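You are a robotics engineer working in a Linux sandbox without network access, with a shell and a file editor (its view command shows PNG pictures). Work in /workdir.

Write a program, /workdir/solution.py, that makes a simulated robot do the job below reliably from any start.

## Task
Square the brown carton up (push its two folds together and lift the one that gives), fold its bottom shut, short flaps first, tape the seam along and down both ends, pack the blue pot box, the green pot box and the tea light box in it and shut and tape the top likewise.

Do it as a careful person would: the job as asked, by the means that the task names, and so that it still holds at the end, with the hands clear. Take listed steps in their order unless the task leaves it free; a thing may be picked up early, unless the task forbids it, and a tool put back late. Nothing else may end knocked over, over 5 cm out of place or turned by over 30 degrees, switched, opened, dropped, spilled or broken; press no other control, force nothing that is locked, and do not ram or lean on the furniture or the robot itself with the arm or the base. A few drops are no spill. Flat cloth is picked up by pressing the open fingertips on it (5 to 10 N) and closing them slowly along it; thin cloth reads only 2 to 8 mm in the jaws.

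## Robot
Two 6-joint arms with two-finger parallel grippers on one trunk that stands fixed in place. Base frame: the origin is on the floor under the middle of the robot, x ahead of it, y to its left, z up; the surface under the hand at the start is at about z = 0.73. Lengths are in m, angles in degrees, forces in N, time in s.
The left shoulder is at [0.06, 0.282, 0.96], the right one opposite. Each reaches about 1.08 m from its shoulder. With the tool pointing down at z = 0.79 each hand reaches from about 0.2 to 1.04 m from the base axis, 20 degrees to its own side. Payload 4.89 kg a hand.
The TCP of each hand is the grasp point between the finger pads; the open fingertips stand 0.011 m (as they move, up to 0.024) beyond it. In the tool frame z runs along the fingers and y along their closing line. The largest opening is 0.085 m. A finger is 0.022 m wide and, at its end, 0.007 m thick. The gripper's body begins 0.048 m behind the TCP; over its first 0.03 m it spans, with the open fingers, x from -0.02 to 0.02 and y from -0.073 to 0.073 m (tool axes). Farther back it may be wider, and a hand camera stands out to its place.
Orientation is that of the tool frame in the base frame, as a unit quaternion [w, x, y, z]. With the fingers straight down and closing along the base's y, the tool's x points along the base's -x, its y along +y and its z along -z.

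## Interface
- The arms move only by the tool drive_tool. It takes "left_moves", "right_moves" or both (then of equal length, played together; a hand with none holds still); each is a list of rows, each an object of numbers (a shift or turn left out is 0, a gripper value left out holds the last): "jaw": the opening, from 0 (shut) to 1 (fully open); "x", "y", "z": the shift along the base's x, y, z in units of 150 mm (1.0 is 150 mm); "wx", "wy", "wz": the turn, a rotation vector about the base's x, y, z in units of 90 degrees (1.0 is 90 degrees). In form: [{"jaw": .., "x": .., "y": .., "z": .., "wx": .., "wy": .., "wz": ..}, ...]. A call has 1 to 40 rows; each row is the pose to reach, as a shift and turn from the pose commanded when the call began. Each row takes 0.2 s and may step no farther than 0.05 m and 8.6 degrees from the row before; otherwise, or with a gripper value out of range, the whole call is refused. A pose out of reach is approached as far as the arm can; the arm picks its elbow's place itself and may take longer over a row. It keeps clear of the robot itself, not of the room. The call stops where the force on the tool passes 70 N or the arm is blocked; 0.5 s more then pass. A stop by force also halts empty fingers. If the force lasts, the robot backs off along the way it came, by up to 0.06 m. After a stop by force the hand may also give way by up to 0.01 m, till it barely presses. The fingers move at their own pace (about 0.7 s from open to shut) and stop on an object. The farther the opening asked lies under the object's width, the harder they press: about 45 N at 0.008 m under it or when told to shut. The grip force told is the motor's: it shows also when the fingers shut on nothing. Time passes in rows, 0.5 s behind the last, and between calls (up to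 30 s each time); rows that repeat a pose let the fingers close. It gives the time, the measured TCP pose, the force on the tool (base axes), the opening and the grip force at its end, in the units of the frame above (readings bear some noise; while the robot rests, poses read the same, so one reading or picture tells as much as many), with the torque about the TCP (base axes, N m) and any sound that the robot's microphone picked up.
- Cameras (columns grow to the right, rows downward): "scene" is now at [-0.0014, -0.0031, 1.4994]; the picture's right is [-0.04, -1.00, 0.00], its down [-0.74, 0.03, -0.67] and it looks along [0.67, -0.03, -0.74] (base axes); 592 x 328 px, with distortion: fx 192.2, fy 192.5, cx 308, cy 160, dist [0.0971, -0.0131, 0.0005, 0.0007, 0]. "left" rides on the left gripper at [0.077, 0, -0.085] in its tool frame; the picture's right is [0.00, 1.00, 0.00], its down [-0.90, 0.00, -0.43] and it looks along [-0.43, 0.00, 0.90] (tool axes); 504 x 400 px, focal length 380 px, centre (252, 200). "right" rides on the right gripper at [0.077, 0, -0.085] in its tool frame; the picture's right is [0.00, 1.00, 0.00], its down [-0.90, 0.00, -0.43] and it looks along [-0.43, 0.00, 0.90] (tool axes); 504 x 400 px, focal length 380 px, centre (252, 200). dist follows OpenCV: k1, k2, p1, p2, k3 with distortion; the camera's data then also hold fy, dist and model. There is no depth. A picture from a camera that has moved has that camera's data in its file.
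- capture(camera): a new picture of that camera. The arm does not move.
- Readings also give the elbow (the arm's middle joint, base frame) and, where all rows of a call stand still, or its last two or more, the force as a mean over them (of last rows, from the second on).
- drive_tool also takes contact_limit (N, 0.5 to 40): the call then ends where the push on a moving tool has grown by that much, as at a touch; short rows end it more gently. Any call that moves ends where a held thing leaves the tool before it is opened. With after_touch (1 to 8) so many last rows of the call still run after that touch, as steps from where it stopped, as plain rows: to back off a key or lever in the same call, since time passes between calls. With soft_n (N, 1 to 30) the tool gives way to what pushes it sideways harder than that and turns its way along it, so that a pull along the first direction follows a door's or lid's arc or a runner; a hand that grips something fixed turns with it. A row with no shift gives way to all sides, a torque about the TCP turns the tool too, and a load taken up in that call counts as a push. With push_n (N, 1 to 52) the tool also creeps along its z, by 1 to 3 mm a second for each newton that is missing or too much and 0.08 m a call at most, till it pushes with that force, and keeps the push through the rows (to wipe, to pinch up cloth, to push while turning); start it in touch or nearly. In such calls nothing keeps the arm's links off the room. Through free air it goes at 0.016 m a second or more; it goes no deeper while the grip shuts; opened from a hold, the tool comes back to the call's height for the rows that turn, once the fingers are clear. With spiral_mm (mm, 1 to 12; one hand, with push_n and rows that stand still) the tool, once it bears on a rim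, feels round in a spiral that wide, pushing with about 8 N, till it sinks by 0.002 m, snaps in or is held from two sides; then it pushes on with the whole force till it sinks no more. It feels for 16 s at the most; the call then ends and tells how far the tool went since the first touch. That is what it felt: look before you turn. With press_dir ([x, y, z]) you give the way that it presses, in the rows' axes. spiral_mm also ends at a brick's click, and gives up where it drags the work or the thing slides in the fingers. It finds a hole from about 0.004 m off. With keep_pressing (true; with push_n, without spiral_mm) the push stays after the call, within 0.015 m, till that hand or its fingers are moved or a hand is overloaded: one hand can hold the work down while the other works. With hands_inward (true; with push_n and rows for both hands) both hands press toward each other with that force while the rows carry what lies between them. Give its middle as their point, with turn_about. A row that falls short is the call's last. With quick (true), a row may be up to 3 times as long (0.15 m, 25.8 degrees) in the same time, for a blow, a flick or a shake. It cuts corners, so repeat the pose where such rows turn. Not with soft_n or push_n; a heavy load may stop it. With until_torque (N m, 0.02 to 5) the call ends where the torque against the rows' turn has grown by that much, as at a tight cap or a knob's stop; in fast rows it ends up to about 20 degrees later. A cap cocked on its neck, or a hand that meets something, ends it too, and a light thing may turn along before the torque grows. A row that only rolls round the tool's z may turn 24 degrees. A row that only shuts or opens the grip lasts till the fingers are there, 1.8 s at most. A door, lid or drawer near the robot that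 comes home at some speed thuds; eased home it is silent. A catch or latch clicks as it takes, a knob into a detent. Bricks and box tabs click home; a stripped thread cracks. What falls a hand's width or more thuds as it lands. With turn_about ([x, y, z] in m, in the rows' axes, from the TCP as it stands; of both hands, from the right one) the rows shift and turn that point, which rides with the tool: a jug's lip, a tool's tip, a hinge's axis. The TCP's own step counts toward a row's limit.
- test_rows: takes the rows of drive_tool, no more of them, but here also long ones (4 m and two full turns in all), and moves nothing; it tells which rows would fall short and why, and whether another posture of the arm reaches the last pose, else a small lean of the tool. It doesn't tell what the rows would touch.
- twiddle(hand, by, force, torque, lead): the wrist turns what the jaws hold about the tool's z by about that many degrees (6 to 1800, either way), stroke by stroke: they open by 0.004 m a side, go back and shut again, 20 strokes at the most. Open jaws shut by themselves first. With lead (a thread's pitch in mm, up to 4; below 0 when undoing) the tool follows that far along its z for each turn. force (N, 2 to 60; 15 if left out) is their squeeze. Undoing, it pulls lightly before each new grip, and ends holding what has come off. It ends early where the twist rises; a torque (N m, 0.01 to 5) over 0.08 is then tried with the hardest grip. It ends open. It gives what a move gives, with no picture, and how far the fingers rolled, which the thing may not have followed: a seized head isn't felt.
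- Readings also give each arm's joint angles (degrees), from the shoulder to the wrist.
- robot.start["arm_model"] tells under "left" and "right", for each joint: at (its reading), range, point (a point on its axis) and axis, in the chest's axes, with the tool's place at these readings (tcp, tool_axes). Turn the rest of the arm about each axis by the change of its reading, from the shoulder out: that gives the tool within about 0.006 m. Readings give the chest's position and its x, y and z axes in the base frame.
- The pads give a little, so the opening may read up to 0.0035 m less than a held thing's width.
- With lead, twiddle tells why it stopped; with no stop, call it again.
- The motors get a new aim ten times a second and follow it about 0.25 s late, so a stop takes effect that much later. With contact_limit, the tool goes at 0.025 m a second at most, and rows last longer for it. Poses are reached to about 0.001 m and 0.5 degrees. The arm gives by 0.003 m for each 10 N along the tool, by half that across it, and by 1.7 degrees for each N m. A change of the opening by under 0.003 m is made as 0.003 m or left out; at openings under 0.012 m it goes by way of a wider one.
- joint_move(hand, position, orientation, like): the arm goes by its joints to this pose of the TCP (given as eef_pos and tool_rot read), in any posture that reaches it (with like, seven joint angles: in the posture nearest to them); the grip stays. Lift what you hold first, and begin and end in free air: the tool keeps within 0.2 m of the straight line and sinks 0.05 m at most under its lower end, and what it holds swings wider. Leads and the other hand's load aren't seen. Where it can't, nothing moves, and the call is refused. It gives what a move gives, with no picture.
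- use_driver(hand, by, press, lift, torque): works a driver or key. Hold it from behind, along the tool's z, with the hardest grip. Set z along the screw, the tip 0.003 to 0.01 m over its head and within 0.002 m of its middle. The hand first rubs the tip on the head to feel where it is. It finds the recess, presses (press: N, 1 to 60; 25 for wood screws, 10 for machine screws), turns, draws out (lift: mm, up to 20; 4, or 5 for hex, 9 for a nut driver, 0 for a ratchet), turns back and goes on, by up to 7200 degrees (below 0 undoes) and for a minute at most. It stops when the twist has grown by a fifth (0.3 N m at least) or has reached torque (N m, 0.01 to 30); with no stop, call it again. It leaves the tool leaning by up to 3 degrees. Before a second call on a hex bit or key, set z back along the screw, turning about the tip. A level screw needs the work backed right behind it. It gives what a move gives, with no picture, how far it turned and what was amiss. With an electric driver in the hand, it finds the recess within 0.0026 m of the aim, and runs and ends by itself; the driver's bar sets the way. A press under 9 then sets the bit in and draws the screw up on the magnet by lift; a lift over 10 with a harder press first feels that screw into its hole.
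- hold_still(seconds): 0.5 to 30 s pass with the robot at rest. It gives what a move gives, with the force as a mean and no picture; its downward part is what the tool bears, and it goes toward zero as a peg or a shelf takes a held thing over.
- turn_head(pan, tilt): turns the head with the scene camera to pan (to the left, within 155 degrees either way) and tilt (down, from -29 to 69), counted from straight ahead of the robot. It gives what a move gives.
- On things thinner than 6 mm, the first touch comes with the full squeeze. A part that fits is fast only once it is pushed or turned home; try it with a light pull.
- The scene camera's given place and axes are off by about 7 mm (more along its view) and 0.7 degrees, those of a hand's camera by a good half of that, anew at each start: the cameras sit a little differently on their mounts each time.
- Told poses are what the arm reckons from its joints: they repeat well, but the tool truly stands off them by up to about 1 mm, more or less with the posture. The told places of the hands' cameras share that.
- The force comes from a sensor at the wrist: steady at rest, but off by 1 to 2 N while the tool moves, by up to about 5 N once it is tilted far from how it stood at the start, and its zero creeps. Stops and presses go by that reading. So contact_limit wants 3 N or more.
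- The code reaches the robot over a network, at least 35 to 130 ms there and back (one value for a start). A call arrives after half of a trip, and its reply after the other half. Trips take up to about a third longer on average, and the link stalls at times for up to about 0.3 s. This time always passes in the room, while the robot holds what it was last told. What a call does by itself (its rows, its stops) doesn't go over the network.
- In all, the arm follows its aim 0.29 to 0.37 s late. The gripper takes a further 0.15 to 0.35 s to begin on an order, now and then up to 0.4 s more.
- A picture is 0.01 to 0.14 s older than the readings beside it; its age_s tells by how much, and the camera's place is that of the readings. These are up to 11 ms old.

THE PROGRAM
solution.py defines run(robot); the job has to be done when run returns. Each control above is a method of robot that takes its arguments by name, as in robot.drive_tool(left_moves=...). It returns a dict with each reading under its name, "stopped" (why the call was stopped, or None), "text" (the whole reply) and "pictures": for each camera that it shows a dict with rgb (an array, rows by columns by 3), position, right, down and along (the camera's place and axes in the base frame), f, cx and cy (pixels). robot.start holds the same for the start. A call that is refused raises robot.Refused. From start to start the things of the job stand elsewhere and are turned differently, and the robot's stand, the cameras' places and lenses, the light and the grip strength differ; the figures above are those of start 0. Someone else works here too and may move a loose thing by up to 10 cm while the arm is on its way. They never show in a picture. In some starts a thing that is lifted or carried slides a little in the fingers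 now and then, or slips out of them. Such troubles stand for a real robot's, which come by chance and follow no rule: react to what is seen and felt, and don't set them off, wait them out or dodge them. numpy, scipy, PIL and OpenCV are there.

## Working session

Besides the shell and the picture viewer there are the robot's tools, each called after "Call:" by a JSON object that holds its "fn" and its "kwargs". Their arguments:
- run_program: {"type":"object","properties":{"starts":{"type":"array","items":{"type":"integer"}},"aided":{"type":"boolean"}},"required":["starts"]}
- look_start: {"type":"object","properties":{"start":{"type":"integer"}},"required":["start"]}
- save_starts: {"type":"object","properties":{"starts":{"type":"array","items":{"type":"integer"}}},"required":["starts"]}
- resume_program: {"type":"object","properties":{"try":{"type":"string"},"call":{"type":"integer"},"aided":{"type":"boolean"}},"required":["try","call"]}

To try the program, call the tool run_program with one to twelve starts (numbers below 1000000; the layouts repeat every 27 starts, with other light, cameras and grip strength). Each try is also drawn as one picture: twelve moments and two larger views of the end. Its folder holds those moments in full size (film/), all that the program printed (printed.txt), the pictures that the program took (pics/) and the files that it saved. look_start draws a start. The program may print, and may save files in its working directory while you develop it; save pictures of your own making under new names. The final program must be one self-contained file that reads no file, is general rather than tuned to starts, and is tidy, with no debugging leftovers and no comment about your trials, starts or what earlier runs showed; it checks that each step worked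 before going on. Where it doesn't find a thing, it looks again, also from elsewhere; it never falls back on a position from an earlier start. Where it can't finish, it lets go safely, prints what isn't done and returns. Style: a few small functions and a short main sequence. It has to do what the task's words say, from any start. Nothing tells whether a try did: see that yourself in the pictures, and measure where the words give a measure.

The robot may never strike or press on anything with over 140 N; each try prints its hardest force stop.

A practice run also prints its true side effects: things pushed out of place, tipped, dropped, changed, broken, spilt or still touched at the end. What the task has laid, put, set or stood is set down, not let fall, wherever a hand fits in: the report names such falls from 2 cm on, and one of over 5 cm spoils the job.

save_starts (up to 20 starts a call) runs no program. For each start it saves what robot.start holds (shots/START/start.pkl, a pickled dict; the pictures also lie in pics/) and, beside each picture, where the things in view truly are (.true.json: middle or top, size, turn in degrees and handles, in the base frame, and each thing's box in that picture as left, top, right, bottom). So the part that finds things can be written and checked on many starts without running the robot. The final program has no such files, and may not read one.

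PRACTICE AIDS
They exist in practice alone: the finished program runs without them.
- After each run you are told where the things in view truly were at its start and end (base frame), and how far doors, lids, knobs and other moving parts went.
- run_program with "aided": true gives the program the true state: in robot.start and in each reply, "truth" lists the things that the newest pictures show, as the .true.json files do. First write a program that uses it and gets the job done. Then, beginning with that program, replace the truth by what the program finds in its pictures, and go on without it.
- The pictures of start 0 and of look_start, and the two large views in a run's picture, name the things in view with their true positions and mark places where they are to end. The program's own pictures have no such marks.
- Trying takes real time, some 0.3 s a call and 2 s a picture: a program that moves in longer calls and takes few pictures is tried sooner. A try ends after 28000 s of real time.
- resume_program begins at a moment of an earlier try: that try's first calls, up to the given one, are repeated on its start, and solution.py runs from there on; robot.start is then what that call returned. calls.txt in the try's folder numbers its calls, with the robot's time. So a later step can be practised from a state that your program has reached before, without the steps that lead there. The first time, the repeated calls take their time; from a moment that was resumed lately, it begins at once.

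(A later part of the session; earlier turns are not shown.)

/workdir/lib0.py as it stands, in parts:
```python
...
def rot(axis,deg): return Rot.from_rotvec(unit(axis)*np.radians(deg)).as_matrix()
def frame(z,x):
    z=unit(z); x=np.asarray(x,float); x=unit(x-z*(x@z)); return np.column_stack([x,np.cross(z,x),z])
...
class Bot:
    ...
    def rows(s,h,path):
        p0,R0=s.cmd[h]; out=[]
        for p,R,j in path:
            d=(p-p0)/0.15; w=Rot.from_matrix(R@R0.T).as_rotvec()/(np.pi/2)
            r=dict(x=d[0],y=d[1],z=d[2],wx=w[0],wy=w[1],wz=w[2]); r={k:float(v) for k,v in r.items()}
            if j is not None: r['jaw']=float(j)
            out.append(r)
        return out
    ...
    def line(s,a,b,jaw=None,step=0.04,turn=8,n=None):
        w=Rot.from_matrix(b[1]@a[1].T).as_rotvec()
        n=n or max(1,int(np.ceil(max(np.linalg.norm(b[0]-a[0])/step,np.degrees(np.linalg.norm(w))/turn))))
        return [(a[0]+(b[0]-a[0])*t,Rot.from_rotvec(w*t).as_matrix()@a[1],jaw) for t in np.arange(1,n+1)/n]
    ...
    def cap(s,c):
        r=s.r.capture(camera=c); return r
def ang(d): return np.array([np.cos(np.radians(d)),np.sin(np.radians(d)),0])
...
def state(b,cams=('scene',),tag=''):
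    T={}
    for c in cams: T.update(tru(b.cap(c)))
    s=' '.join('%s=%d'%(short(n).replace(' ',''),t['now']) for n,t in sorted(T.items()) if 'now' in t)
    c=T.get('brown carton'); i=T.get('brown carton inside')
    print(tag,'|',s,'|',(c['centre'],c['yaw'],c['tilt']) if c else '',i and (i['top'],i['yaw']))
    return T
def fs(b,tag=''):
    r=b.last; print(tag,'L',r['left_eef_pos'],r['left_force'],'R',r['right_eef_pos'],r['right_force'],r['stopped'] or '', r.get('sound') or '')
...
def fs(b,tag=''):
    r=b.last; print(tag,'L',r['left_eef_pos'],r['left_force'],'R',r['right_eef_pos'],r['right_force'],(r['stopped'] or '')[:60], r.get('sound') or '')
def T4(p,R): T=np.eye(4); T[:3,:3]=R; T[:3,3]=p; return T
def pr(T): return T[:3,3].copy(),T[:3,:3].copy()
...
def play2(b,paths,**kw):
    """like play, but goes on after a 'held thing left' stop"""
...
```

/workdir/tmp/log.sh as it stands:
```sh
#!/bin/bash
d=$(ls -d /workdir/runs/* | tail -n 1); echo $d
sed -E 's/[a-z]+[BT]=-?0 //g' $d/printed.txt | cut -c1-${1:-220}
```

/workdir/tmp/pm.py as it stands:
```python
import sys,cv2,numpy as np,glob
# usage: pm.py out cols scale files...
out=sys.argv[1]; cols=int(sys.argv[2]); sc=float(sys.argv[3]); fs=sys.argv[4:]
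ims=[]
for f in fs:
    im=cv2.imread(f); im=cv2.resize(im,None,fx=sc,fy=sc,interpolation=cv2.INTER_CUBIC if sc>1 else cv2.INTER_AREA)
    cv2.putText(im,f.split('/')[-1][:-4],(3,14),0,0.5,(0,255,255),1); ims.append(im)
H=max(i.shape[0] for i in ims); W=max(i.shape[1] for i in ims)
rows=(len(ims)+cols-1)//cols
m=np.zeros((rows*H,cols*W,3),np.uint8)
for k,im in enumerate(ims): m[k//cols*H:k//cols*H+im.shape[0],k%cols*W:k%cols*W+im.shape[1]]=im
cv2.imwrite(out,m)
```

```bash
cd /workdir
cat > exp.py <<'E'
import sys; sys.path.insert(0,'/workdir')
from lib0 import *
np.set_printoptions(precision=4,suppress=True)
ZB=0.742
X,Y=np.array([1.,0,0]),np.array([0,1.,0])
HS=('left','right')
def both(b,keys,jaw=None,step=0.03,turn=7,**kw):
    a=[b.cmd[h] for h in HS]; rows=[[],[]]
    for k in keys:
        k=[pr(q) if isinstance(q,np.ndarray) else q for q in k]
        n=max(len(b.line(a[i],k[i],None,step,turn)) for i in (0,1))
        for i in (0,1): rows[i]+=b.line(a[i],k[i],jaw,n=n)
        a=k
    return play2(b,dict(zip(HS,rows)),**kw)
def fold_hands(F,th,d=0,lean=0,tilt=45,deep=0):
    """F: carton frame (x bisector, y tube axis, z up), origin middle of the diagonal"""
    t=np.radians(th/2); out=[]
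    for s in (-1,1):
        K=np.array([s*(0.17*np.cos(t)+0.0035*np.sin(t)-d),0,-s*0.03*np.sin(t)-deep])
        R0=rot(X,tilt)@frame(-Z,s*X)
        c=R0.T@np.array([-s*0.011,0.012,-0.017])
        R=rot(Y,s*lean)@R0
        out.append(F@T4(K-R@c,R))
    return out
def lying(c,u,th,be,up=0):
    """carton frame when the lower corner stays on the board and the short wall is raised by be"""
    v=np.cross(Z,u); R=np.column_stack([u,v,Z])@rot(Y,th/2-be); t=np.radians(th/2)
    H=c+u*0.03; H[2]=ZB+0.0055+up
    return T4(H-R@np.array([0.03*np.cos(t),0,-0.17*np.sin(t)]),R)
def open_up(b,c,u):
    v=np.cross(Z,u)
    F=lying(c,u,0,0)
    def hands(F,th,d,lean,deep=0,up=0):
        hs=fold_hands(F,th,d,lean,deep=deep)
        for T in hs: T[2,3]+=up
        return hs
    both(b,[hands(F,0,-0.008,0,up=0.07)],jaw=0)
    both(b,[hands(F,0,-0.008,0,up=0.001)],step=0.015); fs(b,'down')
    for d in np.arange(0,0.02,0.003):
        both(b,[hands(F,0,d,0,up=0.001)]*2,step=0.004); fs(b,'in %.3f'%d)
        if np.array(b.last['right_force'])@u>20: break
    def row(t):
        be=np.interp(t,[0,15,50,180],[0,0,25,90])
        hs=hands(lying(c,u,t,be,np.interp(t,[20,50],[0,0.002])),t,np.interp(t,[0,8,30,60],[d,d,0.003,0.0]),np.interp(t,[20,60],[0,12]),deep=np.interp(t,[110,128],[0,0.008]),up=0.001)
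        return hs
    for a,e in ((0,15),(15,45),(45,90),(90,130)):
        both(b,[row(t) for t in np.arange(a,e+1,2.5)[1:]]); fs(b,'th %d'%e); state(b)
    F=lying(c,u,135,67.5,0.003)
    for d in np.arange(0,0.012,0.002):
        both(b,[hands(F,135,d,12,0.008)]*2); fs(b,'clamp %.3f'%d)
        if np.array(b.last['right_force'])@u>10: break
    state(b); b.cap('left'); b.cap('right')
    return F,d
def stand_up(b,F,d,goal,w):
    u=F[:3,0].copy(); R0=F[:3,:3].copy(); p0=F[:3,3].copy()
    dy=(np.degrees(np.arctan2(w[1],w[0])-np.arctan2(u[1],u[0]))+35+180)%360-180
    keys=[]
    for t in np.linspace(0,1,16):
        p=p0*(1-t)+goal*t; p[2]=ZB+0.215
        R=rot(Z,dy*t)@rot(u,-90*t)@R0
        keys.append(fold_hands(T4(p,R),135,d,12,deep=0.008))
    both(b,keys); fs(b,'turned'); state(b)
    p[2]=ZB+0.1215+0.004
    both(b,[fold_hands(T4(p,R),135,d,12,deep=0.008)],step=0.015); fs(b,'down'); state(b)
    p[2]-=0.003
    both(b,[fold_hands(T4(p,R),t,0,12,deep=0.008) for t in np.arange(135,45,-5)]); fs(b,'open'); state(b)
    both(b,[fold_hands(T4(p,R),45,-0.02,12,deep=0.008)]); state(b)
E
cat > solution.py <<'E'
import sys; sys.path.insert(0,'/workdir')
from exp import *
def run(robot):
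    b=Bot(robot)
    u=ang(-131); c=np.array([0.467,-0.009,ZB])-u*0.17
    F,d=open_up(b,c,u)
    stand_up(b,F,d,np.array([0.60,0.13,0]),ang(-135))
    b.cap('left'); b.cap('right')
E
```

```text
(no output)
```

Call:
{"fn": "run_program", "kwargs": {"starts": [4], "aided": true}}

```text
start 4: the program ran to its end; ended at 40 s after 30 calls; force stops 0; side effects: none; picture: runs/015_start4/film.png
truly, at the start (base frame, m): brown carton middle [0.624, 0.172, 0.744], turned -131.0 degrees; blue pot box middle [0.505, -0.244, 0.763], turned -149.0 degrees; brown carton inside top [0.59, 0.202, 0.815], turned -131.0 degrees; green pot box middle [0.302, 0.008, 0.763], turned 87.0 degrees; tea light box middle [0.371, -0.048, 0.76], turned 59.0 degrees; brown carton right top flap middle [0.575, -0.01, 0.746], turned to -0.0 degrees (shut 90.0, open 0.0); brown carton back top flap middle [0.597, 0.01, 0.753], turned to 0.0 degrees (shut 90.0, open 0.0); brown carton left bottom flap middle [0.581, 0.249, 0.75], turned to 0.0 degrees (shut 90.0, open 0.0); brown carton right wall middle [0.512, 0.044, 0.746], turned to 2.0 degrees (shut 90.0, open 0.0); brown carton front bottom flap middle [0.559, 0.229, 0.744], turned to 0.0 degrees (shut 90.0, open 0.0); brown carton back wall middle [0.532, 0.067, 0.753], turned to 178.0 degrees (shut 90.0, open 0.0); brown carton left wall middle [0.644, 0.195, 0.75], turned to 2.0 degrees (shut 90.0, open 0.0); red tape gun middle [0.843, 0.333, 0.771], turned -50.0 degrees; carton leaflet middle [0.842, -0.158, 0.863], turned -138.0 degrees; brown carton left top flap middle [0.706, 0.141, 0.75], turned to 0.0 degrees (shut 90.0, open 0.0); brown carton back bottom flap middle [0.467, 0.123, 0.753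], turned to 0.0 degrees (shut 90.0, open 0.0)
truly, at the end (base frame, m): brown carton middle [0.546, 0.188, 0.863], turned -148.0 degrees; blue pot box middle [0.505, -0.244, 0.763], turned -149.0 degrees; brown carton inside top [0.583, 0.127, 0.908], turned -148.0 degrees; green pot box middle [0.302, 0.008, 0.763], turned 87.0 degrees; tea light box middle [0.369, -0.05, 0.76], turned 59.0 degrees; brown carton left wall middle [0.678, 0.185, 0.863], turned to 97.7 degrees (shut 90.0, open 0.0); brown carton right wall middle [0.504, 0.079, 0.863], turned to 97.7 degrees (shut 90.0, open 0.0); brown carton left bottom flap middle [0.678, 0.185, 0.946], turned to -0.0 degrees (shut 90.0, open 0.0); brown carton back wall middle [0.636, 0.076, 0.863], turned to 82.3 degrees (shut 90.0, open 0.0); brown carton left top flap middle [0.678, 0.185, 0.781], turned to 0.0 degrees (shut 90.0, open 0.0); brown carton right bottom flap middle [0.504, 0.079, 0.946], turned to 0.0 degrees (shut 90.0, open 0.0); brown carton back bottom flap middle [0.636, 0.077, 0.95], turned to 1.5 degrees (shut 90.0, open 0.0); brown carton right top flap middle [0.504, 0.079, 0.781], turned to -0.0 degrees (shut 90.0, open 0.0); brown carton front bottom flap middle [0.546, 0.188, 0.95], turned to 0.0 degrees (shut 90.0, open 0.0); brown carton back top flap middle [0.636, 0.077, 0.777], turned to 0.3 degrees (shut 90.0, open 0.0); brown carton front top flap middle [0.546, 0.188, 0.777], turned to 0.0 degrees (shut 90.0, open 0.0)
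truly, parts that move: brown carton right top flap turns from 90 (shut) to 0 (open) degrees: -0 at the start, -0 to -0 on the way, -0 at the end; brown carton back top flap turns from 90 (shut) to 0 (open) degrees: 0 at the start, 0 to 0.3 on the way, 0.3 at the end; brown carton left bottom flap turns from 90 (shut) to 0 (open) degrees: 0 at the start, 0 to 0 on the way, -0 at the end; brown carton right wall turns from 90 (shut) to 0 (open) degrees: 2 at the start, 2 to 135 on the way, 97.7 at the end; brown carton front bottom flap turns from 90 (shut) to 0 (open) degrees: 0 at the start, 0 to 0 on the way, 0 at the end; brown carton back wall turns from 90 (shut) to 0 (open) degrees: 178 at the start, 45 to 178 on the way, 82.3 at the end; brown carton left wall turns from 90 (shut) to 0 (open) degrees: 2 at the start, 2 to 135 on the way, 97.7 at the end; brown carton left top flap turns from 90 (shut) to 0 (open) degrees: 0 at the start, 0 to 0 on the way, 0 at the end
 0.7644] [-11.0, -14.2, 2.6]  
in 0.009 L [0.6875, 0.2639, 0.7687] [16.8, 18.4, 2.6] R [0.452, -0.0087, 0.764] [-18.5, -22.2, 4.8]  
th 15 L [0.6815, 0.257, 0.8199] [13.0, 12.0, 3.1] R [0.4502, -0.0102, 0.7635] [-12.5, -15.6, 2.6]  
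 | backB=0 backT=0 backW=162 frontB=0 frontT=0 leftB=0 leftT=0 leftW=17 rightT=0 rightW=17 | ([0.622, 0.171, 0.77], -131.0, 15) ([0.576, 0.186, 0.839], -131.0)
th 45 L [0.6786, 0.2535, 0.8462] [3.6, 2.0, 0.0] R [0.4548, -0.0049, 0.8159] [-2.7, -4.5, -0.6]  
 | backB=0 backT=0 backW=134 frontB=0 frontT=0 leftB=0 leftT=0 leftW=45 rightT=0 rightW=45 | ([0.618, 0.166, 0.786], -131.0, 23) ([0.566, 0.175, 0.852], -131.0)
th 90 L [0.6535, 0.2241, 0.9066] [2.3, 0.4, 0.3] R [0.4734, 0.017, 0.8637] [-1.7, -2.9, -0.8]  
 | backB=0 backT=0 backW=90 frontB=0 frontT=0 leftB=0 leftT=0 leftW=89 rightT=0 rightW=89 | ([0.605, 0.151, 0.818], -130.0, 44) None
th 130 L [0.617, 0.1823, 0.9398] [4.1, 0.7, 4.8] R [0.4996, 0.0463, 0.8835] [-2.0, -2.6, 0.5]  
 | backB=0 backT=0 backW=50 frontB=0 frontT=0 leftB=0 leftT=0 leftW=129 rightT=0 rightW=129 | ([0.587, 0.13, 0.833], -130.0, 64) None
clamp 0.000 L [0.6115, 0.1758, 0.943] [3.7, 0.7, 3.7] R [0.5037, 0.0506, 0.8857] [-1.8, -3.9, 1.4]  
clamp 0.002 L [0.6112, 0.1753, 0.9433] [6.4, 2.5, 4.1] R [0.5037, 0.0507, 0.8855] [-4.7, -7.2, 1.9]  
clamp 0.004 L [0.611, 0.1753, 0.9436] [10.9, 8.7, 4.6] R [0.5041, 0.0509, 0.8854] [-10.8, -15.2, 3.5]  
 | backB=1 backT=0 backW=45 frontB=0 frontT=0 leftB=0 leftT=0 leftW=135 rightT=0 rightW=135 | ([0.584, 0.126, 0.835], -130.0, 67) None
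turned L [0.6493, 0.2048, 0.9697] [6.7, 12.5, -0.4] R [0.5631, 0.0537, 0.9683] [-6.0, -10.8, -1.5]  
 | backB=1 backT=0 backW=45 frontB=0 frontT=0 leftB=0 leftT=0 leftW=135 rightB=0 rightT=0 rightW=135 | ([0.533, 0.171, 0.954], -167.0, 89) ([0.547, 0.101, 0.999], -167.0)
down L [0.6488, 0.205, 0.8802] [6.2, 11.5, 0.2] R [0.5628, 0.0537, 0.8788] [-4.8, -9.9, -0.3]  
 | backB=1 backT=0 backW=45 frontB=0 frontT=0 leftB=0 leftT=0 leftW=135 rightB=0 rightT=0 rightW=135 | ([0.532, 0.171, 0.866], -167.0, 90) None
open L [0.6477, 0.2936, 0.8767] [-0.7, 1.2, -0.2] R [0.5646, -0.0361, 0.8763] [0.9, 0.5, -1.2]  
 | backB=1 backT=0 backW=82 frontB=0 frontT=0 leftB=0 leftT=0 leftW=97 rightB=0 rightT=0 rightW=97 | ([0.546, 0.188, 0.863], -148.0, 90) ([0.583, 0.127, 0.908], -148.0)
 | backB=1 backT=0 backW=82 frontB=0 frontT=0 leftB=0 leftT=0 leftW=97 rightB=0 rightT=0 rightW=97 | ([0.546, 0.188, 0.863], -148.0, 90) ([0.583, 0.127, 0.908], -148.0)
```

```bash
cd /workdir; bash tmp/log.sh | head -50
```

```text
/workdir/runs/015_start4
down L [0.6934, 0.2701, 0.7659] [0.7, -1.3, 0.5] R [0.4459, -0.0155, 0.7653] [0.2, -1.7, 1.4]  
in 0.000 L [0.6882, 0.2635, 0.7662] [1.1, -0.6, 0.5] R [0.4503, -0.01, 0.7652] [-0.2, -1.5, 0.3]  
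in 0.003 L [0.6883, 0.2638, 0.767] [6.2, 5.6, 1.2] R [0.451, -0.0094, 0.7647] [-5.5, -7.8, 2.2]  
in 0.006 L [0.688, 0.264, 0.7675] [11.4, 11.1, 1.8] R [0.4514, -0.0091, 0.7644] [-11.0, -14.2, 2.6]  
in 0.009 L [0.6875, 0.2639, 0.7687] [16.8, 18.4, 2.6] R [0.452, -0.0087, 0.764] [-18.5, -22.2, 4.8]  
th 15 L [0.6815, 0.257, 0.8199] [13.0, 12.0, 3.1] R [0.4502, -0.0102, 0.7635] [-12.5, -15.6, 2.6]  
 | backW=162 leftW=17 rightW=17 | ([0.622, 0.171, 0.77], -131.0, 15) ([0.576, 0.186, 0.839], -131.0)
th 45 L [0.6786, 0.2535, 0.8462] [3.6, 2.0, 0.0] R [0.4548, -0.0049, 0.8159] [-2.7, -4.5, -0.6]  
 | backW=134 leftW=45 rightW=45 | ([0.618, 0.166, 0.786], -131.0, 23) ([0.566, 0.175, 0.852], -131.0)
th 90 L [0.6535, 0.2241, 0.9066] [2.3, 0.4, 0.3] R [0.4734, 0.017, 0.8637] [-1.7, -2.9, -0.8]  
 | backW=90 leftW=89 rightW=89 | ([0.605, 0.151, 0.818], -130.0, 44) None
th 130 L [0.617, 0.1823, 0.9398] [4.1, 0.7, 4.8] R [0.4996, 0.0463, 0.8835] [-2.0, -2.6, 0.5]  
 | backW=50 leftW=129 rightW=129 | ([0.587, 0.13, 0.833], -130.0, 64) None
clamp 0.000 L [0.6115, 0.1758, 0.943] [3.7, 0.7, 3.7] R [0.5037, 0.0506, 0.8857] [-1.8, -3.9, 1.4]  
clamp 0.002 L [0.6112, 0.1753, 0.9433] [6.4, 2.5, 4.1] R [0.5037, 0.0507, 0.8855] [-4.7, -7.2, 1.9]  
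clamp 0.004 L [0.611, 0.1753, 0.9436] [10.9, 8.7, 4.6] R [0.5041, 0.0509, 0.8854] [-10.8, -15.2, 3.5]  
 | backB=1 backW=45 leftW=135 rightW=135 | ([0.584, 0.126, 0.835], -130.0, 67) None
turned L [0.6493, 0.2048, 0.9697] [6.7, 12.5, -0.4] R [0.5631, 0.0537, 0.9683] [-6.0, -10.8, -1.5]  
 | backB=1 backW=45 leftW=135 rightW=135 | ([0.533, 0.171, 0.954], -167.0, 89) ([0.547, 0.101, 0.999], -167.0)
down L [0.6488, 0.205, 0.8802] [6.2, 11.5, 0.2] R [0.5628, 0.0537, 0.8788] [-4.8, -9.9, -0.3]  
 | backB=1 backW=45 leftW=135 rightW=135 | ([0.532, 0.171, 0.866], -167.0, 90) None
open L [0.6477, 0.2936, 0.8767] [-0.7, 1.2, -0.2] R [0.5646, -0.0361, 0.8763] [0.9, 0.5, -1.2]  
 | backB=1 backW=82 leftW=97 rightW=97 | ([0.546, 0.188, 0.863], -148.0, 90) ([0.583, 0.127, 0.908], -148.0)
 | backB=1 backW=82 leftW=97 rightW=97 | ([0.546, 0.188, 0.863], -148.0, 90) ([0.583, 0.127, 0.908], -148.0)
```

```bash
cd /workdir; ls runs/015_start4/pics | grep png | tr '\n' ' '; cat runs/015_start4/calls.txt | tail -n 8; p=runs/015_start4/pics; python3 tmp/pm.py tmp/m.png 3 1.0 $(ls $p/*.png | tail -n 9)
```

```text
000_left.png 000_right.png 000_scene.png 010_scene.png 012_scene.png 014_scene.png 016_scene.png 020_scene.png 021_left.png 022_right.png 024_scene.png 026_scene.png 028_scene.png 030_scene.png 031_left.png 032_right.png 23 34.3 s drive_tool
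24 34.4 s capture
25 38.7 s drive_tool
26 38.7 s capture
27 39.6 s drive_tool
28 39.6 s capture
29 39.7 s capture
30 39.7 s capture
```

View /workdir/tmp/m.png

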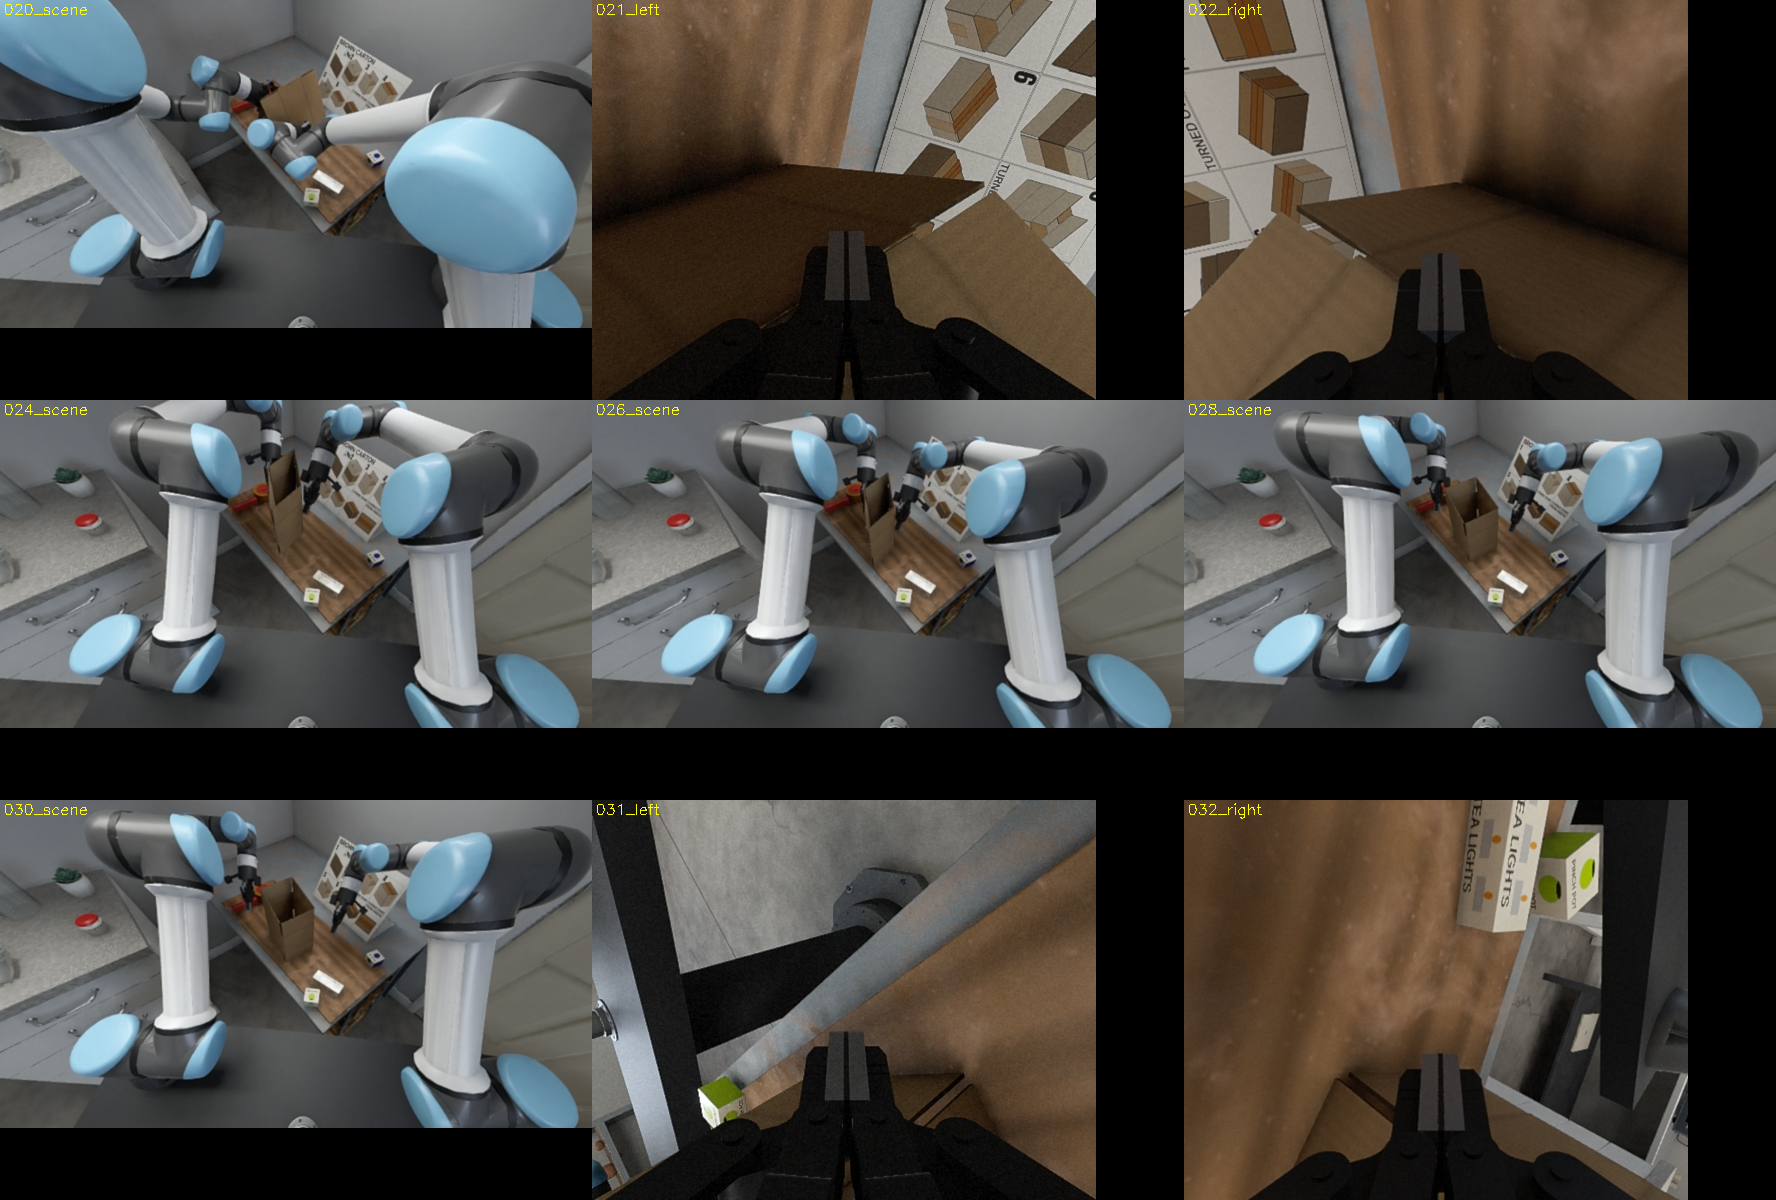

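```bash
cd /workdir
cat >> exp.py <<'E'
def standing(T):
    n='brown carton'; f,k=np.array(T[n]['centre']),np.array(T[n+' back wall']['centre']); c=(f+k)/2
    return c,ang(T[n]['yaw'])
def flap_hand(hinge,o,phi,r,lean,gap=0):
    p,l=np.radians(phi),np.radians(lean)
    R=frame(-Z*np.cos(l)-o*np.sin(l),o); n=o*np.cos(p)+Z*np.sin(p)
    tip=hinge+r*(Z*np.cos(p)-o*np.sin(p))+n*(0.0035+gap+0.011*abs(R[:,0]@n))
    return T4(tip-R[:,2]*0.024,R)
def fold_pair(b,c,o,half,zh,top,lean,r=0.045,log=()):
    """o: outward direction of the right hand's flap"""
    c=np.array([c[0],c[1],zh])
    def K(phi,gap=0,up=0): return [T4([0,0,up],np.eye(3))@flap_hand(c+s*o*half,s*o,phi,r,lean,gap) for s in (-1,1)]
    both(b,[K(0,0.025,0.07),K(0,0.025),K(0,0.005)],jaw=0); fs(b,'at')
    a=0
    for e in tuple(log)+(top,):
        both(b,[K(p) for p in np.linspace(a,e,int(abs(e-a)/7)+2)[1:]]); fs(b,'phi %d'%e); state(b); a=e
    return K
E
cat > solution.py <<'E'
import sys; sys.path.insert(0,'/workdir')
from exp import *
def run(robot):
    b=Bot(robot); T=state(b)
    c,u=standing(T); v=np.cross(Z,u); print(c,u)
    both(b,[[(b.cmd[h][0]+Z*0.17,b.cmd[h][1]) for h in HS]])
    K=fold_pair(b,c,u,0.1,c[2]+0.0475,130,20,log=(30,60,90,110))
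    b.cap('left')
    both(b,[K(p) for p in (115,100,85,70)]+[K(60,0,0.08)]); fs(b,'off'); T=state(b)
    c,u=standing(T); v=np.cross(Z,u); print(c,u)
    both(b,[K(0,0.03,0.1)])
    K=fold_pair(b,c,v,0.07,c[2]+0.0517,90,35,r=0.04,log=(30,60,80))
    b.cap('left')
    both(b,[K(p) for p in (75,60,45,30)]+[K(20,0,0.08)]); fs(b,'off'); T=state(b); b.cap('left')
E
```

```text
(no output)
```

Call:
{"fn": "resume_program", "kwargs": {"try": "runs/015_start4", "call": 27, "aided": true}}

```text
start 4: the program ran to its end; ended at 67 s after 30 calls; force stops 4, the hardest at 109 N; side effects: carton back bottom is still touched; carton front bottom is still touched; picture: runs/016_start4/film.png
truly, at the start (base frame, m): brown carton middle [0.624, 0.172, 0.744], turned -131.0 degrees; blue pot box middle [0.505, -0.244, 0.763], turned -149.0 degrees; brown carton inside top [0.59, 0.202, 0.815], turned -131.0 degrees; green pot box middle [0.302, 0.008, 0.763], turned 87.0 degrees; tea light box middle [0.371, -0.048, 0.76], turned 59.0 degrees; brown carton right top flap middle [0.575, -0.01, 0.746], turned to -0.0 degrees (shut 90.0, open 0.0); brown carton back top flap middle [0.597, 0.01, 0.753], turned to 0.0 degrees (shut 90.0, open 0.0); brown carton left bottom flap middle [0.581, 0.249, 0.75], turned to 0.0 degrees (shut 90.0, open 0.0); brown carton right wall middle [0.512, 0.044, 0.746], turned to 2.0 degrees (shut 90.0, open 0.0); brown carton front bottom flap middle [0.559, 0.229, 0.744], turned to 0.0 degrees (shut 90.0, open 0.0); brown carton back wall middle [0.532, 0.067, 0.753], turned to 178.0 degrees (shut 90.0, open 0.0); brown carton left wall middle [0.644, 0.195, 0.75], turned to 2.0 degrees (shut 90.0, open 0.0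); red tape gun middle [0.843, 0.333, 0.771], turned -50.0 degrees; carton leaflet middle [0.842, -0.158, 0.863], turned -138.0 degrees; brown carton left top flap middle [0.706, 0.141, 0.75], turned to 0.0 degrees (shut 90.0, open 0.0); brown carton back bottom flap middle [0.467, 0.123, 0.753], turned to 0.0 degrees (shut 90.0, open 0.0)
truly, at the end (base frame, m): brown carton middle [0.566, 0.184, 0.863], turned -148.0 degrees; blue pot box middle [0.505, -0.244, 0.763], turned -149.0 degrees; brown carton inside top [0.604, 0.123, 0.908], turned -148.0 degrees; green pot box middle [0.302, 0.008, 0.763], turned 87.0 degrees; tea light box middle [0.369, -0.05, 0.76], turned 59.0 degrees; brown carton front bottom flap middle [0.568, 0.181, 0.95], turned to 6.2 degrees (shut 90.0, open 0.0); brown carton back bottom flap middle [0.64, 0.065, 0.95], turned to 6.1 degrees (shut 90.0, open 0.0); brown carton back wall middle [0.642, 0.062, 0.863], turned to 90.1 degrees (shut 90.0, open 0.0); brown carton right bottom flap middle [0.545, 0.086, 0.927], turned to 62.8 degrees (shut 90.0, open 0.0); brown carton left bottom flap middle [0.664, 0.16, 0.926], turned to 63.0 degrees (shut 90.0, open 0.0); brown carton right wall middle [0.518, 0.069, 0.863], turned to 89.9 degrees (shut 90.0, open 0.0); brown carton left wall middle [0.691, 0.177, 0.863], turned to 89.9 degrees (shut 90.0, open 0.0); brown carton front top flap middle [0.566, 0.185, 0.777], turned to -1.4 degrees (shut 90.0, open 0.0); brown carton back top flap middle [0.641, 0.063, 0.777], turned to 2.7 degrees (shut 90.0, open 0.0); brown carton right top flap middle [0.518, 0.07, 0.781], turned to -0.0 degrees (shut 90.0, open 0.0); brown carton left top flap middle [0.691, 0.177, 0.781], turned to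 0.0 degrees (shut 90.0, open 0.0)
truly, parts that move: brown carton right top flap turns from 90 (shut) to 0 (open) degrees: -0 at the start, -0 to -0 on the way, -0 at the end; brown carton back top flap turns from 90 (shut) to 0 (open) degrees: 0 at the start, -3.3 to 2.7 on the way, 2.7 at the end; brown carton left bottom flap turns from 90 (shut) to 0 (open) degrees: 0 at the start, 0 to 122.6 on the way, 63 at the end; brown carton right wall turns from 90 (shut) to 0 (open) degrees: 2 at the start, 2 to 135 on the way, 89.9 at the end; brown carton front bottom flap turns from 90 (shut) to 0 (open) degrees: 0 at the start, 0 to 6.4 on the way, 6.2 at the end; brown carton back wall turns from 90 (shut) to 0 (open) degrees: 178 at the start, 45 to 178 on the way, 90.1 at the end; brown carton left wall turns from 90 (shut) to 0 (open) degrees: 2 at the start, 2 to 135 on the way, 89.9 at the end; brown carton left top flap turns from 90 (shut) to 0 (open) degrees: 0 at the start, 0 to 0 on the way, 0 at the end
0.553, 0.193, 0.863], -148.0, 90) None
phi 110 L [0.6437, 0.165, 0.9302] [0.0, 1.5, 5.1] R [0.5386, 0.0988, 0.9302] [-2.7, -0.6, 4.6]  
 | backT=0 backW=90 frontB=0 frontT=0 leftB=102 leftT=0 leftW=90 rightB=102 rightT=0 rightW=90 | ([0.553, 0.193, 0.863], -148.0, 90) None
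phi 130 L [0.6462, 0.1666, 0.9162] [-0.3, -0.3, 4.6] R [0.5362, 0.0974, 0.9168] [-0.7, 0.5, 4.9]  
 | backT=0 backW=90 frontB=0 frontT=0 leftB=122 leftT=0 leftW=90 rightB=122 rightT=0 rightW=90 | ([0.553, 0.193, 0.863], -148.0, 90) None
off L [0.6517, 0.1705, 1.04] [-0.1, 0.3, -0.1] R [0.5305, 0.0936, 1.041] [-0.7, 0.3, -0.1]  
 | backB=1 backT=0 backW=90 frontB=0 frontT=0 leftB=62 leftT=0 leftW=90 rightB=62 rightT=0 rightW=90 | ([0.553, 0.193, 0.863], -148.0, 90) ([0.591, 0.132, 0.908], -148.0)
[0.591 0.132 0.863] [-0.848  -0.5299  0.    ]
at L [0.5368, 0.2181, 0.9743] [0.6, -0.5, 0.1] R [0.6453, 0.0462, 0.9747] [-0.1, 0.2, -1.3]  
phi 30 L [0.5459, 0.2055, 0.9748] [-29.7, 44.1, 5.0] R [0.6421, 0.0537, 0.9767] [28.7, -45.5, -0.3]  
 | backB=6 backT=0 backW=90 frontB=6 frontT=0 leftB=62 leftT=0 leftW=89 rightB=62 rightT=0 rightW=89 | ([0.556, 0.19, 0.863], -148.0, 90) ([0.595, 0.13, 0.909], -148.0)
phi 60 L [0.5468, 0.2051, 0.9749] [-1.0, 2.3, 0.5] R [0.6437, 0.0521, 0.9762] [2.1, -3.4, -0.6] stopped in row 3 (left hand): the force on the tool passed i 
 | backB=6 backT=0 backW=90 frontB=6 frontT=0 leftB=62 leftT=0 leftW=89 rightB=62 rightT=0 rightW=89 | ([0.557, 0.19, 0.863], -148.0, 90) ([0.596, 0.129, 0.908], -148.0)
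phi 80 L [0.5489, 0.2044, 0.9748] [-7.0, 7.2, 5.8] R [0.6453, 0.0515, 0.9761] [3.6, -6.9, 0.8] stopped in row 3 (left hand): the force on the tool passed i 
 | backB=6 backT=1 backW=90 frontB=6 frontT=0 leftB=62 leftT=0 leftW=89 rightB=62 rightT=0 rightW=89 | ([0.56, 0.189, 0.863], -148.0, 90) ([0.598, 0.128, 0.908], -148.0)
phi 90 L [0.5467, 0.2088, 0.9748] [-15.0, 20.6, 0.3] R [0.6422, 0.0562, 0.9755] [12.3, -22.7, 15.3] stopped in row 3 (left hand): the force on the tool passed i 
 | backB=6 backT=-1 backW=90 frontB=6 frontT=0 leftB=62 leftT=0 leftW=89 rightB=62 rightT=0 rightW=89 | ([0.558, 0.192, 0.864], -148.0, 90) ([0.596, 0.131, 0.908], -148.0)
off L [0.5557, 0.1997, 0.9739] [-2.3, 3.6, 2.0] R [0.6515, 0.0461, 0.976] [1.2, -3.4, 0.4] stopped in row 3 (left hand): the force on the tool passed i 
 | backB=6 backT=2 backW=90 frontB=6 frontT=-1 leftB=63 leftT=0 leftW=89 rightB=62 rightT=0 rightW=89 | ([0.566, 0.184, 0.863], -148.0, 90) ([0.604, 0.123, 0.908], -148.0)
```

```bash
cd /workdir; bash tmp/log.sh | head -50
```

```text
/workdir/runs/016_start4
 | backB=1 backW=82 leftW=97 rightW=97 | ([0.546, 0.188, 0.863], -148.0, 90) ([0.583, 0.127, 0.908], -148.0)
[0.591 0.132 0.863] [-0.848  -0.5299  0.    ]
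at L [0.6985, 0.1999, 0.9778] [-0.2, 0.6, 0.3] R [0.4841, 0.0647, 0.9776] [-1.4, 0.0, -0.1]  
phi 30 L [0.6729, 0.1837, 0.9774] [4.0, 3.2, 0.3] R [0.5104, 0.0813, 0.9778] [-5.4, -1.8, 0.8]  
 | backB=1 backW=90 leftB=28 leftW=90 rightB=28 rightW=90 | ([0.553, 0.193, 0.863], -148.0, 90) None
phi 60 L [0.6525, 0.1709, 0.9612] [3.2, 2.3, 2.4] R [0.53, 0.0935, 0.9613] [-4.1, -2.1, 2.4]  
 | backB=1 backW=90 leftB=58 leftW=90 rightB=58 rightW=90 | ([0.553, 0.193, 0.863], -148.0, 90) None
phi 90 L [0.6453, 0.1666, 0.943] [2.1, 2.9, 4.8] R [0.5381, 0.0986, 0.9433] [-4.1, -1.6, 5.1]  
 | backB=1 backW=90 leftB=82 leftW=90 rightB=82 rightW=90 | ([0.553, 0.193, 0.863], -148.0, 90) None
phi 110 L [0.6437, 0.165, 0.9302] [0.0, 1.5, 5.1] R [0.5386, 0.0988, 0.9302] [-2.7, -0.6, 4.6]  
 | backW=90 leftB=102 leftW=90 rightB=102 rightW=90 | ([0.553, 0.193, 0.863], -148.0, 90) None
phi 130 L [0.6462, 0.1666, 0.9162] [-0.3, -0.3, 4.6] R [0.5362, 0.0974, 0.9168] [-0.7, 0.5, 4.9]  
 | backW=90 leftB=122 leftW=90 rightB=122 rightW=90 | ([0.553, 0.193, 0.863], -148.0, 90) None
off L [0.6517, 0.1705, 1.04] [-0.1, 0.3, -0.1] R [0.5305, 0.0936, 1.041] [-0.7, 0.3, -0.1]  
 | backB=1 backW=90 leftB=62 leftW=90 rightB=62 rightW=90 | ([0.553, 0.193, 0.863], -148.0, 90) ([0.591, 0.132, 0.908], -148.0)
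[0.591 0.132 0.863] [-0.848  -0.5299  0.    ]
at L [0.5368, 0.2181, 0.9743] [0.6, -0.5, 0.1] R [0.6453, 0.0462, 0.9747] [-0.1, 0.2, -1.3]  
phi 30 L [0.5459, 0.2055, 0.9748] [-29.7, 44.1, 5.0] R [0.6421, 0.0537, 0.9767] [28.7, -45.5, -0.3]  
 | backB=6 backW=90 frontB=6 leftB=62 leftW=89 rightB=62 rightW=89 | ([0.556, 0.19, 0.863], -148.0, 90) ([0.595, 0.13, 0.909], -148.0)
phi 60 L [0.5468, 0.2051, 0.9749] [-1.0, 2.3, 0.5] R [0.6437, 0.0521, 0.9762] [2.1, -3.4, -0.6] stopped in row 3 (left hand): the force on the tool passed i 
 | backB=6 backW=90 frontB=6 leftB=62 leftW=89 rightB=62 rightW=89 | ([0.557, 0.19, 0.863], -148.0, 90) ([0.596, 0.129, 0.908], -148.0)
phi 80 L [0.5489, 0.2044, 0.9748] [-7.0, 7.2, 5.8] R [0.6453, 0.0515, 0.9761] [3.6, -6.9, 0.8] stopped in row 3 (left hand): the force on the tool passed i 
 | backB=6 backT=1 backW=90 frontB=6 leftB=62 leftW=89 rightB=62 rightW=89 | ([0.56, 0.189, 0.863], -148.0, 90) ([0.598, 0.128, 0.908], -148.0)
phi 90 L [0.5467, 0.2088, 0.9748] [-15.0, 20.6, 0.3] R [0.6422, 0.0562, 0.9755] [12.3, -22.7, 15.3] stopped in row 3 (left hand): the force on the tool passed i 
 | backB=6 backT=-1 backW=90 frontB=6 leftB=62 leftW=89 rightB=62 rightW=89 | ([0.558, 0.192, 0.864], -148.0, 90) ([0.596, 0.131, 0.908], -148.0)
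off L [0.5557, 0.1997, 0.9739] [-2.3, 3.6, 2.0] R [0.6515, 0.0461, 0.976] [1.2, -3.4, 0.4] stopped in row 3 (left hand): the force on the tool passed i 
 | backB=6 backT=2 backW=90 frontB=6 frontT=-1 leftB=63 leftW=89 rightB=62 rightW=89 | ([0.566, 0.184, 0.863], -148.0, 90) ([0.604, 0.123, 0.908], -148.0)
```

```bash
cd /workdir
cat -n runs/016_start4/calls.txt | sed -n 26,44p
cat > solution.py <<'E'
import sys; sys.path.insert(0,'/workdir')
from exp import *
def run(robot):
    b=Bot(robot); T=state(b)
    c,u=standing(T); v=np.cross(Z,u); print(c,u)
    both(b,[[(b.cmd[h][0]+Z*0.17,b.cmd[h][1]) for h in HS]])
    K=fold_pair(b,c,u,0.1,c[2]+0.0475,120,20)
    c=c+Z*0.0475
    def K2(phi): return [flap_hand(c+s*u*0.1,s*u,phi,0.045,np.interp(phi,[120,150],[20,0])) for s in (-1,1)]
    for p in range(130,190,7):
        both(b,[K2(p-4),K2(p)]); fs(b,'phi %d'%p); state(b)
        if np.linalg.norm(b.last['left_force'])>15: break
    b.cap('left')
    both(b,[K2(q) for q in range(p-10,70,-10)]+[K(60,0,0.08)]); fs(b,'off'); T=state(b)
E
```

```text
    26	26 38.7 s capture
    27	27 39.6 s drive_tool
    28	28 39.6 s capture
    29	29 41.6 s drive_tool
    30	30 45.1 s drive_tool
    31	31 46.8 s drive_tool
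    32	32 46.8 s capture
    33	33 48.5 s drive_tool
    34	34 48.5 s capture
    35	35 50.2 s drive_tool
    36	36 50.3 s capture
    37	37 51.6 s drive_tool
    38	38 51.6 s capture
    39	39 52.9 s drive_tool
    40	40 53.0 s capture
    41	41 53.0 s capture
    42	42 55.1 s drive_tool
    43	43 55.2 s capture
    44	44 56.5 s drive_tool
```

Call:
{"fn": "resume_program", "kwargs": {"try": "runs/015_start4", "call": 27, "aided": true}}

```text
start 4: the program ran to its end; ended at 63 s after 26 calls; force stops 0; side effects: none; picture: runs/017_start4/film.png
truly, at the start (base frame, m): brown carton middle [0.624, 0.172, 0.744], turned -131.0 degrees; blue pot box middle [0.505, -0.244, 0.763], turned -149.0 degrees; brown carton inside top [0.59, 0.202, 0.815], turned -131.0 degrees; green pot box middle [0.302, 0.008, 0.763], turned 87.0 degrees; tea light box middle [0.371, -0.048, 0.76], turned 59.0 degrees; brown carton right top flap middle [0.575, -0.01, 0.746], turned to -0.0 degrees (shut 90.0, open 0.0); brown carton back top flap middle [0.597, 0.01, 0.753], turned to 0.0 degrees (shut 90.0, open 0.0); brown carton left bottom flap middle [0.581, 0.249, 0.75], turned to 0.0 degrees (shut 90.0, open 0.0); brown carton right wall middle [0.512, 0.044, 0.746], turned to 2.0 degrees (shut 90.0, open 0.0); brown carton front bottom flap middle [0.559, 0.229, 0.744], turned to 0.0 degrees (shut 90.0, open 0.0); brown carton back wall middle [0.532, 0.067, 0.753], turned to 178.0 degrees (shut 90.0, open 0.0); brown carton left wall middle [0.644, 0.195, 0.75], turned to 2.0 degrees (shut 90.0, open 0.0); red tape gun middle [0.843, 0.333, 0.771], turned -50.0 degrees; carton leaflet middle [0.842, -0.158, 0.863], turned -138.0 degrees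; brown carton left top flap middle [0.706, 0.141, 0.75], turned to 0.0 degrees (shut 90.0, open 0.0); brown carton back bottom flap middle [0.467, 0.123, 0.753], turned to 0.0 degrees (shut 90.0, open 0.0)
truly, at the end (base frame, m): brown carton middle [0.554, 0.193, 0.863], turned -149.0 degrees; blue pot box middle [0.505, -0.244, 0.763], turned -149.0 degrees; brown carton inside top [0.591, 0.132, 0.908], turned -149.0 degrees; green pot box middle [0.302, 0.008, 0.763], turned 87.0 degrees; tea light box middle [0.369, -0.05, 0.76], turned 59.0 degrees; brown carton front bottom flap middle [0.554, 0.193, 0.95], turned to 0.0 degrees (shut 90.0, open 0.0); brown carton back bottom flap middle [0.627, 0.071, 0.95], turned to 1.5 degrees (shut 90.0, open 0.0); brown carton right bottom flap middle [0.534, 0.097, 0.905], turned to 98.5 degrees (shut 90.0, open 0.0); brown carton left bottom flap middle [0.648, 0.167, 0.904], turned to 99.8 degrees (shut 90.0, open 0.0); brown carton left wall middle [0.678, 0.185, 0.863], turned to 89.5 degrees (shut 90.0, open 0.0); brown carton right wall middle [0.504, 0.079, 0.863], turned to 89.5 degrees (shut 90.0, open 0.0); brown carton back wall middle [0.628, 0.07, 0.863], turned to 90.5 degrees (shut 90.0, open 0.0); brown carton left top flap middle [0.678, 0.185, 0.781], turned to 0.0 degrees (shut 90.0, open 0.0); brown carton right top flap middle [0.504, 0.079, 0.781], turned to -0.0 degrees (shut 90.0, open 0.0); brown carton front top flap middle [0.554, 0.193, 0.777], turned to -0.1 degrees (shut 90.0, open 0.0); brown carton back top flap middle [0.628, 0.071, 0.777], turned to 0.7 degrees (shut 90.0, open 0.0)
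truly, parts that move: brown carton right top flap turns from 90 (shut) to 0 (open) degrees: -0 at the start, -0 to -0 on the way, -0 at the end; brown carton back top flap turns from 90 (shut) to 0 (open) degrees: 0 at the start, 0 to 1 on the way, 0.7 at the end; brown carton left bottom flap turns from 90 (shut) to 0 (open) degrees: 0 at the start, 0 to 172 on the way, 99.8 at the end; brown carton right wall turns from 90 (shut) to 0 (open) degrees: 2 at the start, 2 to 97.7 on the way, 89.5 at the end; brown carton front bottom flap turns from 90 (shut) to 0 (open) degrees: 0 at the start, 0 to 0 on the way, 0 at the end; brown carton back wall turns from 90 (shut) to 0 (open) degrees: 178 at the start, 82.3 to 178 on the way, 90.5 at the end; brown carton left wall turns from 90 (shut) to 0 (open) degrees: 2 at the start, 2 to 97.7 on the way, 89.5 at the end; brown carton left top flap turns from 90 (shut) to 0 (open) degrees: 0 at the start, 0 to 0 on the way, 0 at the end
ightW=90 | ([0.551, 0.192, 0.863], -148.0, 90) None
phi 130 L [0.644, 0.165, 0.9155] [-1.2, -0.4, 4.1] R [0.5385, 0.0989, 0.9164] [0.9, 1.5, 3.3]  
 | backT=0 backW=89 frontB=0 frontT=0 leftB=124 leftT=0 leftW=90 rightB=120 rightT=0 rightW=90 | ([0.551, 0.192, 0.863], -148.0, 90) None
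phi 137 L [0.6442, 0.1655, 0.9116] [-0.5, -0.4, 4.1] R [0.5382, 0.0985, 0.9121] [0.2, 0.9, 4.1]  
 | backB=1 backT=0 backW=90 frontB=0 frontT=0 leftB=131 leftT=0 leftW=90 rightB=127 rightT=0 rightW=90 | ([0.551, 0.192, 0.863], -148.0, 90) None
phi 144 L [0.6454, 0.1661, 0.907] [-2.1, -1.1, 3.3] R [0.537, 0.0979, 0.9078] [1.2, 1.2, 4.1]  
 | backB=1 backT=0 backW=90 frontB=0 frontT=0 leftB=138 leftT=0 leftW=90 rightB=133 rightT=0 rightW=90 | ([0.551, 0.192, 0.863], -148.0, 90) None
phi 151 L [0.6469, 0.1667, 0.903] [-2.4, -0.8, 3.2] R [0.5353, 0.097, 0.9033] [2.5, 0.8, 3.7]  
 | backB=1 backT=0 backW=89 frontB=0 frontT=0 leftB=145 leftT=0 leftW=90 rightB=141 rightT=0 rightW=90 | ([0.551, 0.192, 0.863], -148.0, 90) None
phi 158 L [0.6502, 0.1685, 0.8991] [-2.5, -1.2, 3.0] R [0.532, 0.095, 0.8995] [1.6, 0.9, 2.8]  
 | backB=1 backT=0 backW=89 frontB=0 frontT=0 leftB=153 leftT=0 leftW=90 rightB=148 rightT=0 rightW=90 | ([0.551, 0.192, 0.863], -148.0, 90) None
phi 165 L [0.6532, 0.1708, 0.8951] [-2.0, -2.0, 2.4] R [0.5282, 0.0925, 0.8956] [1.3, 1.6, 2.8]  
 | backB=1 backT=0 backW=89 frontB=0 frontT=0 leftB=160 leftT=0 leftW=90 rightB=156 rightT=0 rightW=90 | ([0.551, 0.192, 0.863], -148.0, 90) None
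phi 172 L [0.6579, 0.1741, 0.8927] [-2.4, -1.8, 2.0] R [0.5247, 0.09, 0.8927] [2.3, 1.3, 2.9]  
 | backB=1 backT=0 backW=89 frontB=0 frontT=0 leftB=168 leftT=0 leftW=90 rightB=163 rightT=0 rightW=90 | ([0.551, 0.192, 0.863], -148.0, 90) None
phi 179 L [0.6611, 0.1762, 0.8908] [-5.7, -2.1, 3.8] R [0.5202, 0.0873, 0.8905] [3.6, 2.3, 2.2]  
 | backB=1 backT=0 backW=90 frontB=0 frontT=0 leftB=172 leftT=0 leftW=89 rightB=172 rightT=0 rightW=89 | ([0.553, 0.193, 0.863], -148.0, 90) None
phi 186 L [0.6624, 0.1758, 0.8909] [-18.7, -9.9, 9.1] R [0.5201, 0.0862, 0.8906] [16.7, 11.4, 1.0]  
 | backB=1 backT=1 backW=90 frontB=0 frontT=0 leftB=172 leftT=0 leftW=89 rightB=172 rightT=0 rightW=89 | ([0.553, 0.192, 0.863], -148.0, 90) None
off L [0.6516, 0.1705, 1.0399] [0.1, 0.5, -0.3] R [0.5306, 0.0937, 1.0406] [-1.1, -0.8, -0.3]  
 | backB=1 backT=0 backW=90 frontB=0 frontT=0 leftB=99 leftT=0 leftW=89 rightB=98 rightT=0 rightW=89 | ([0.554, 0.193, 0.863], -149.0, 90) ([0.591, 0.132, 0.908], -149.0)
```

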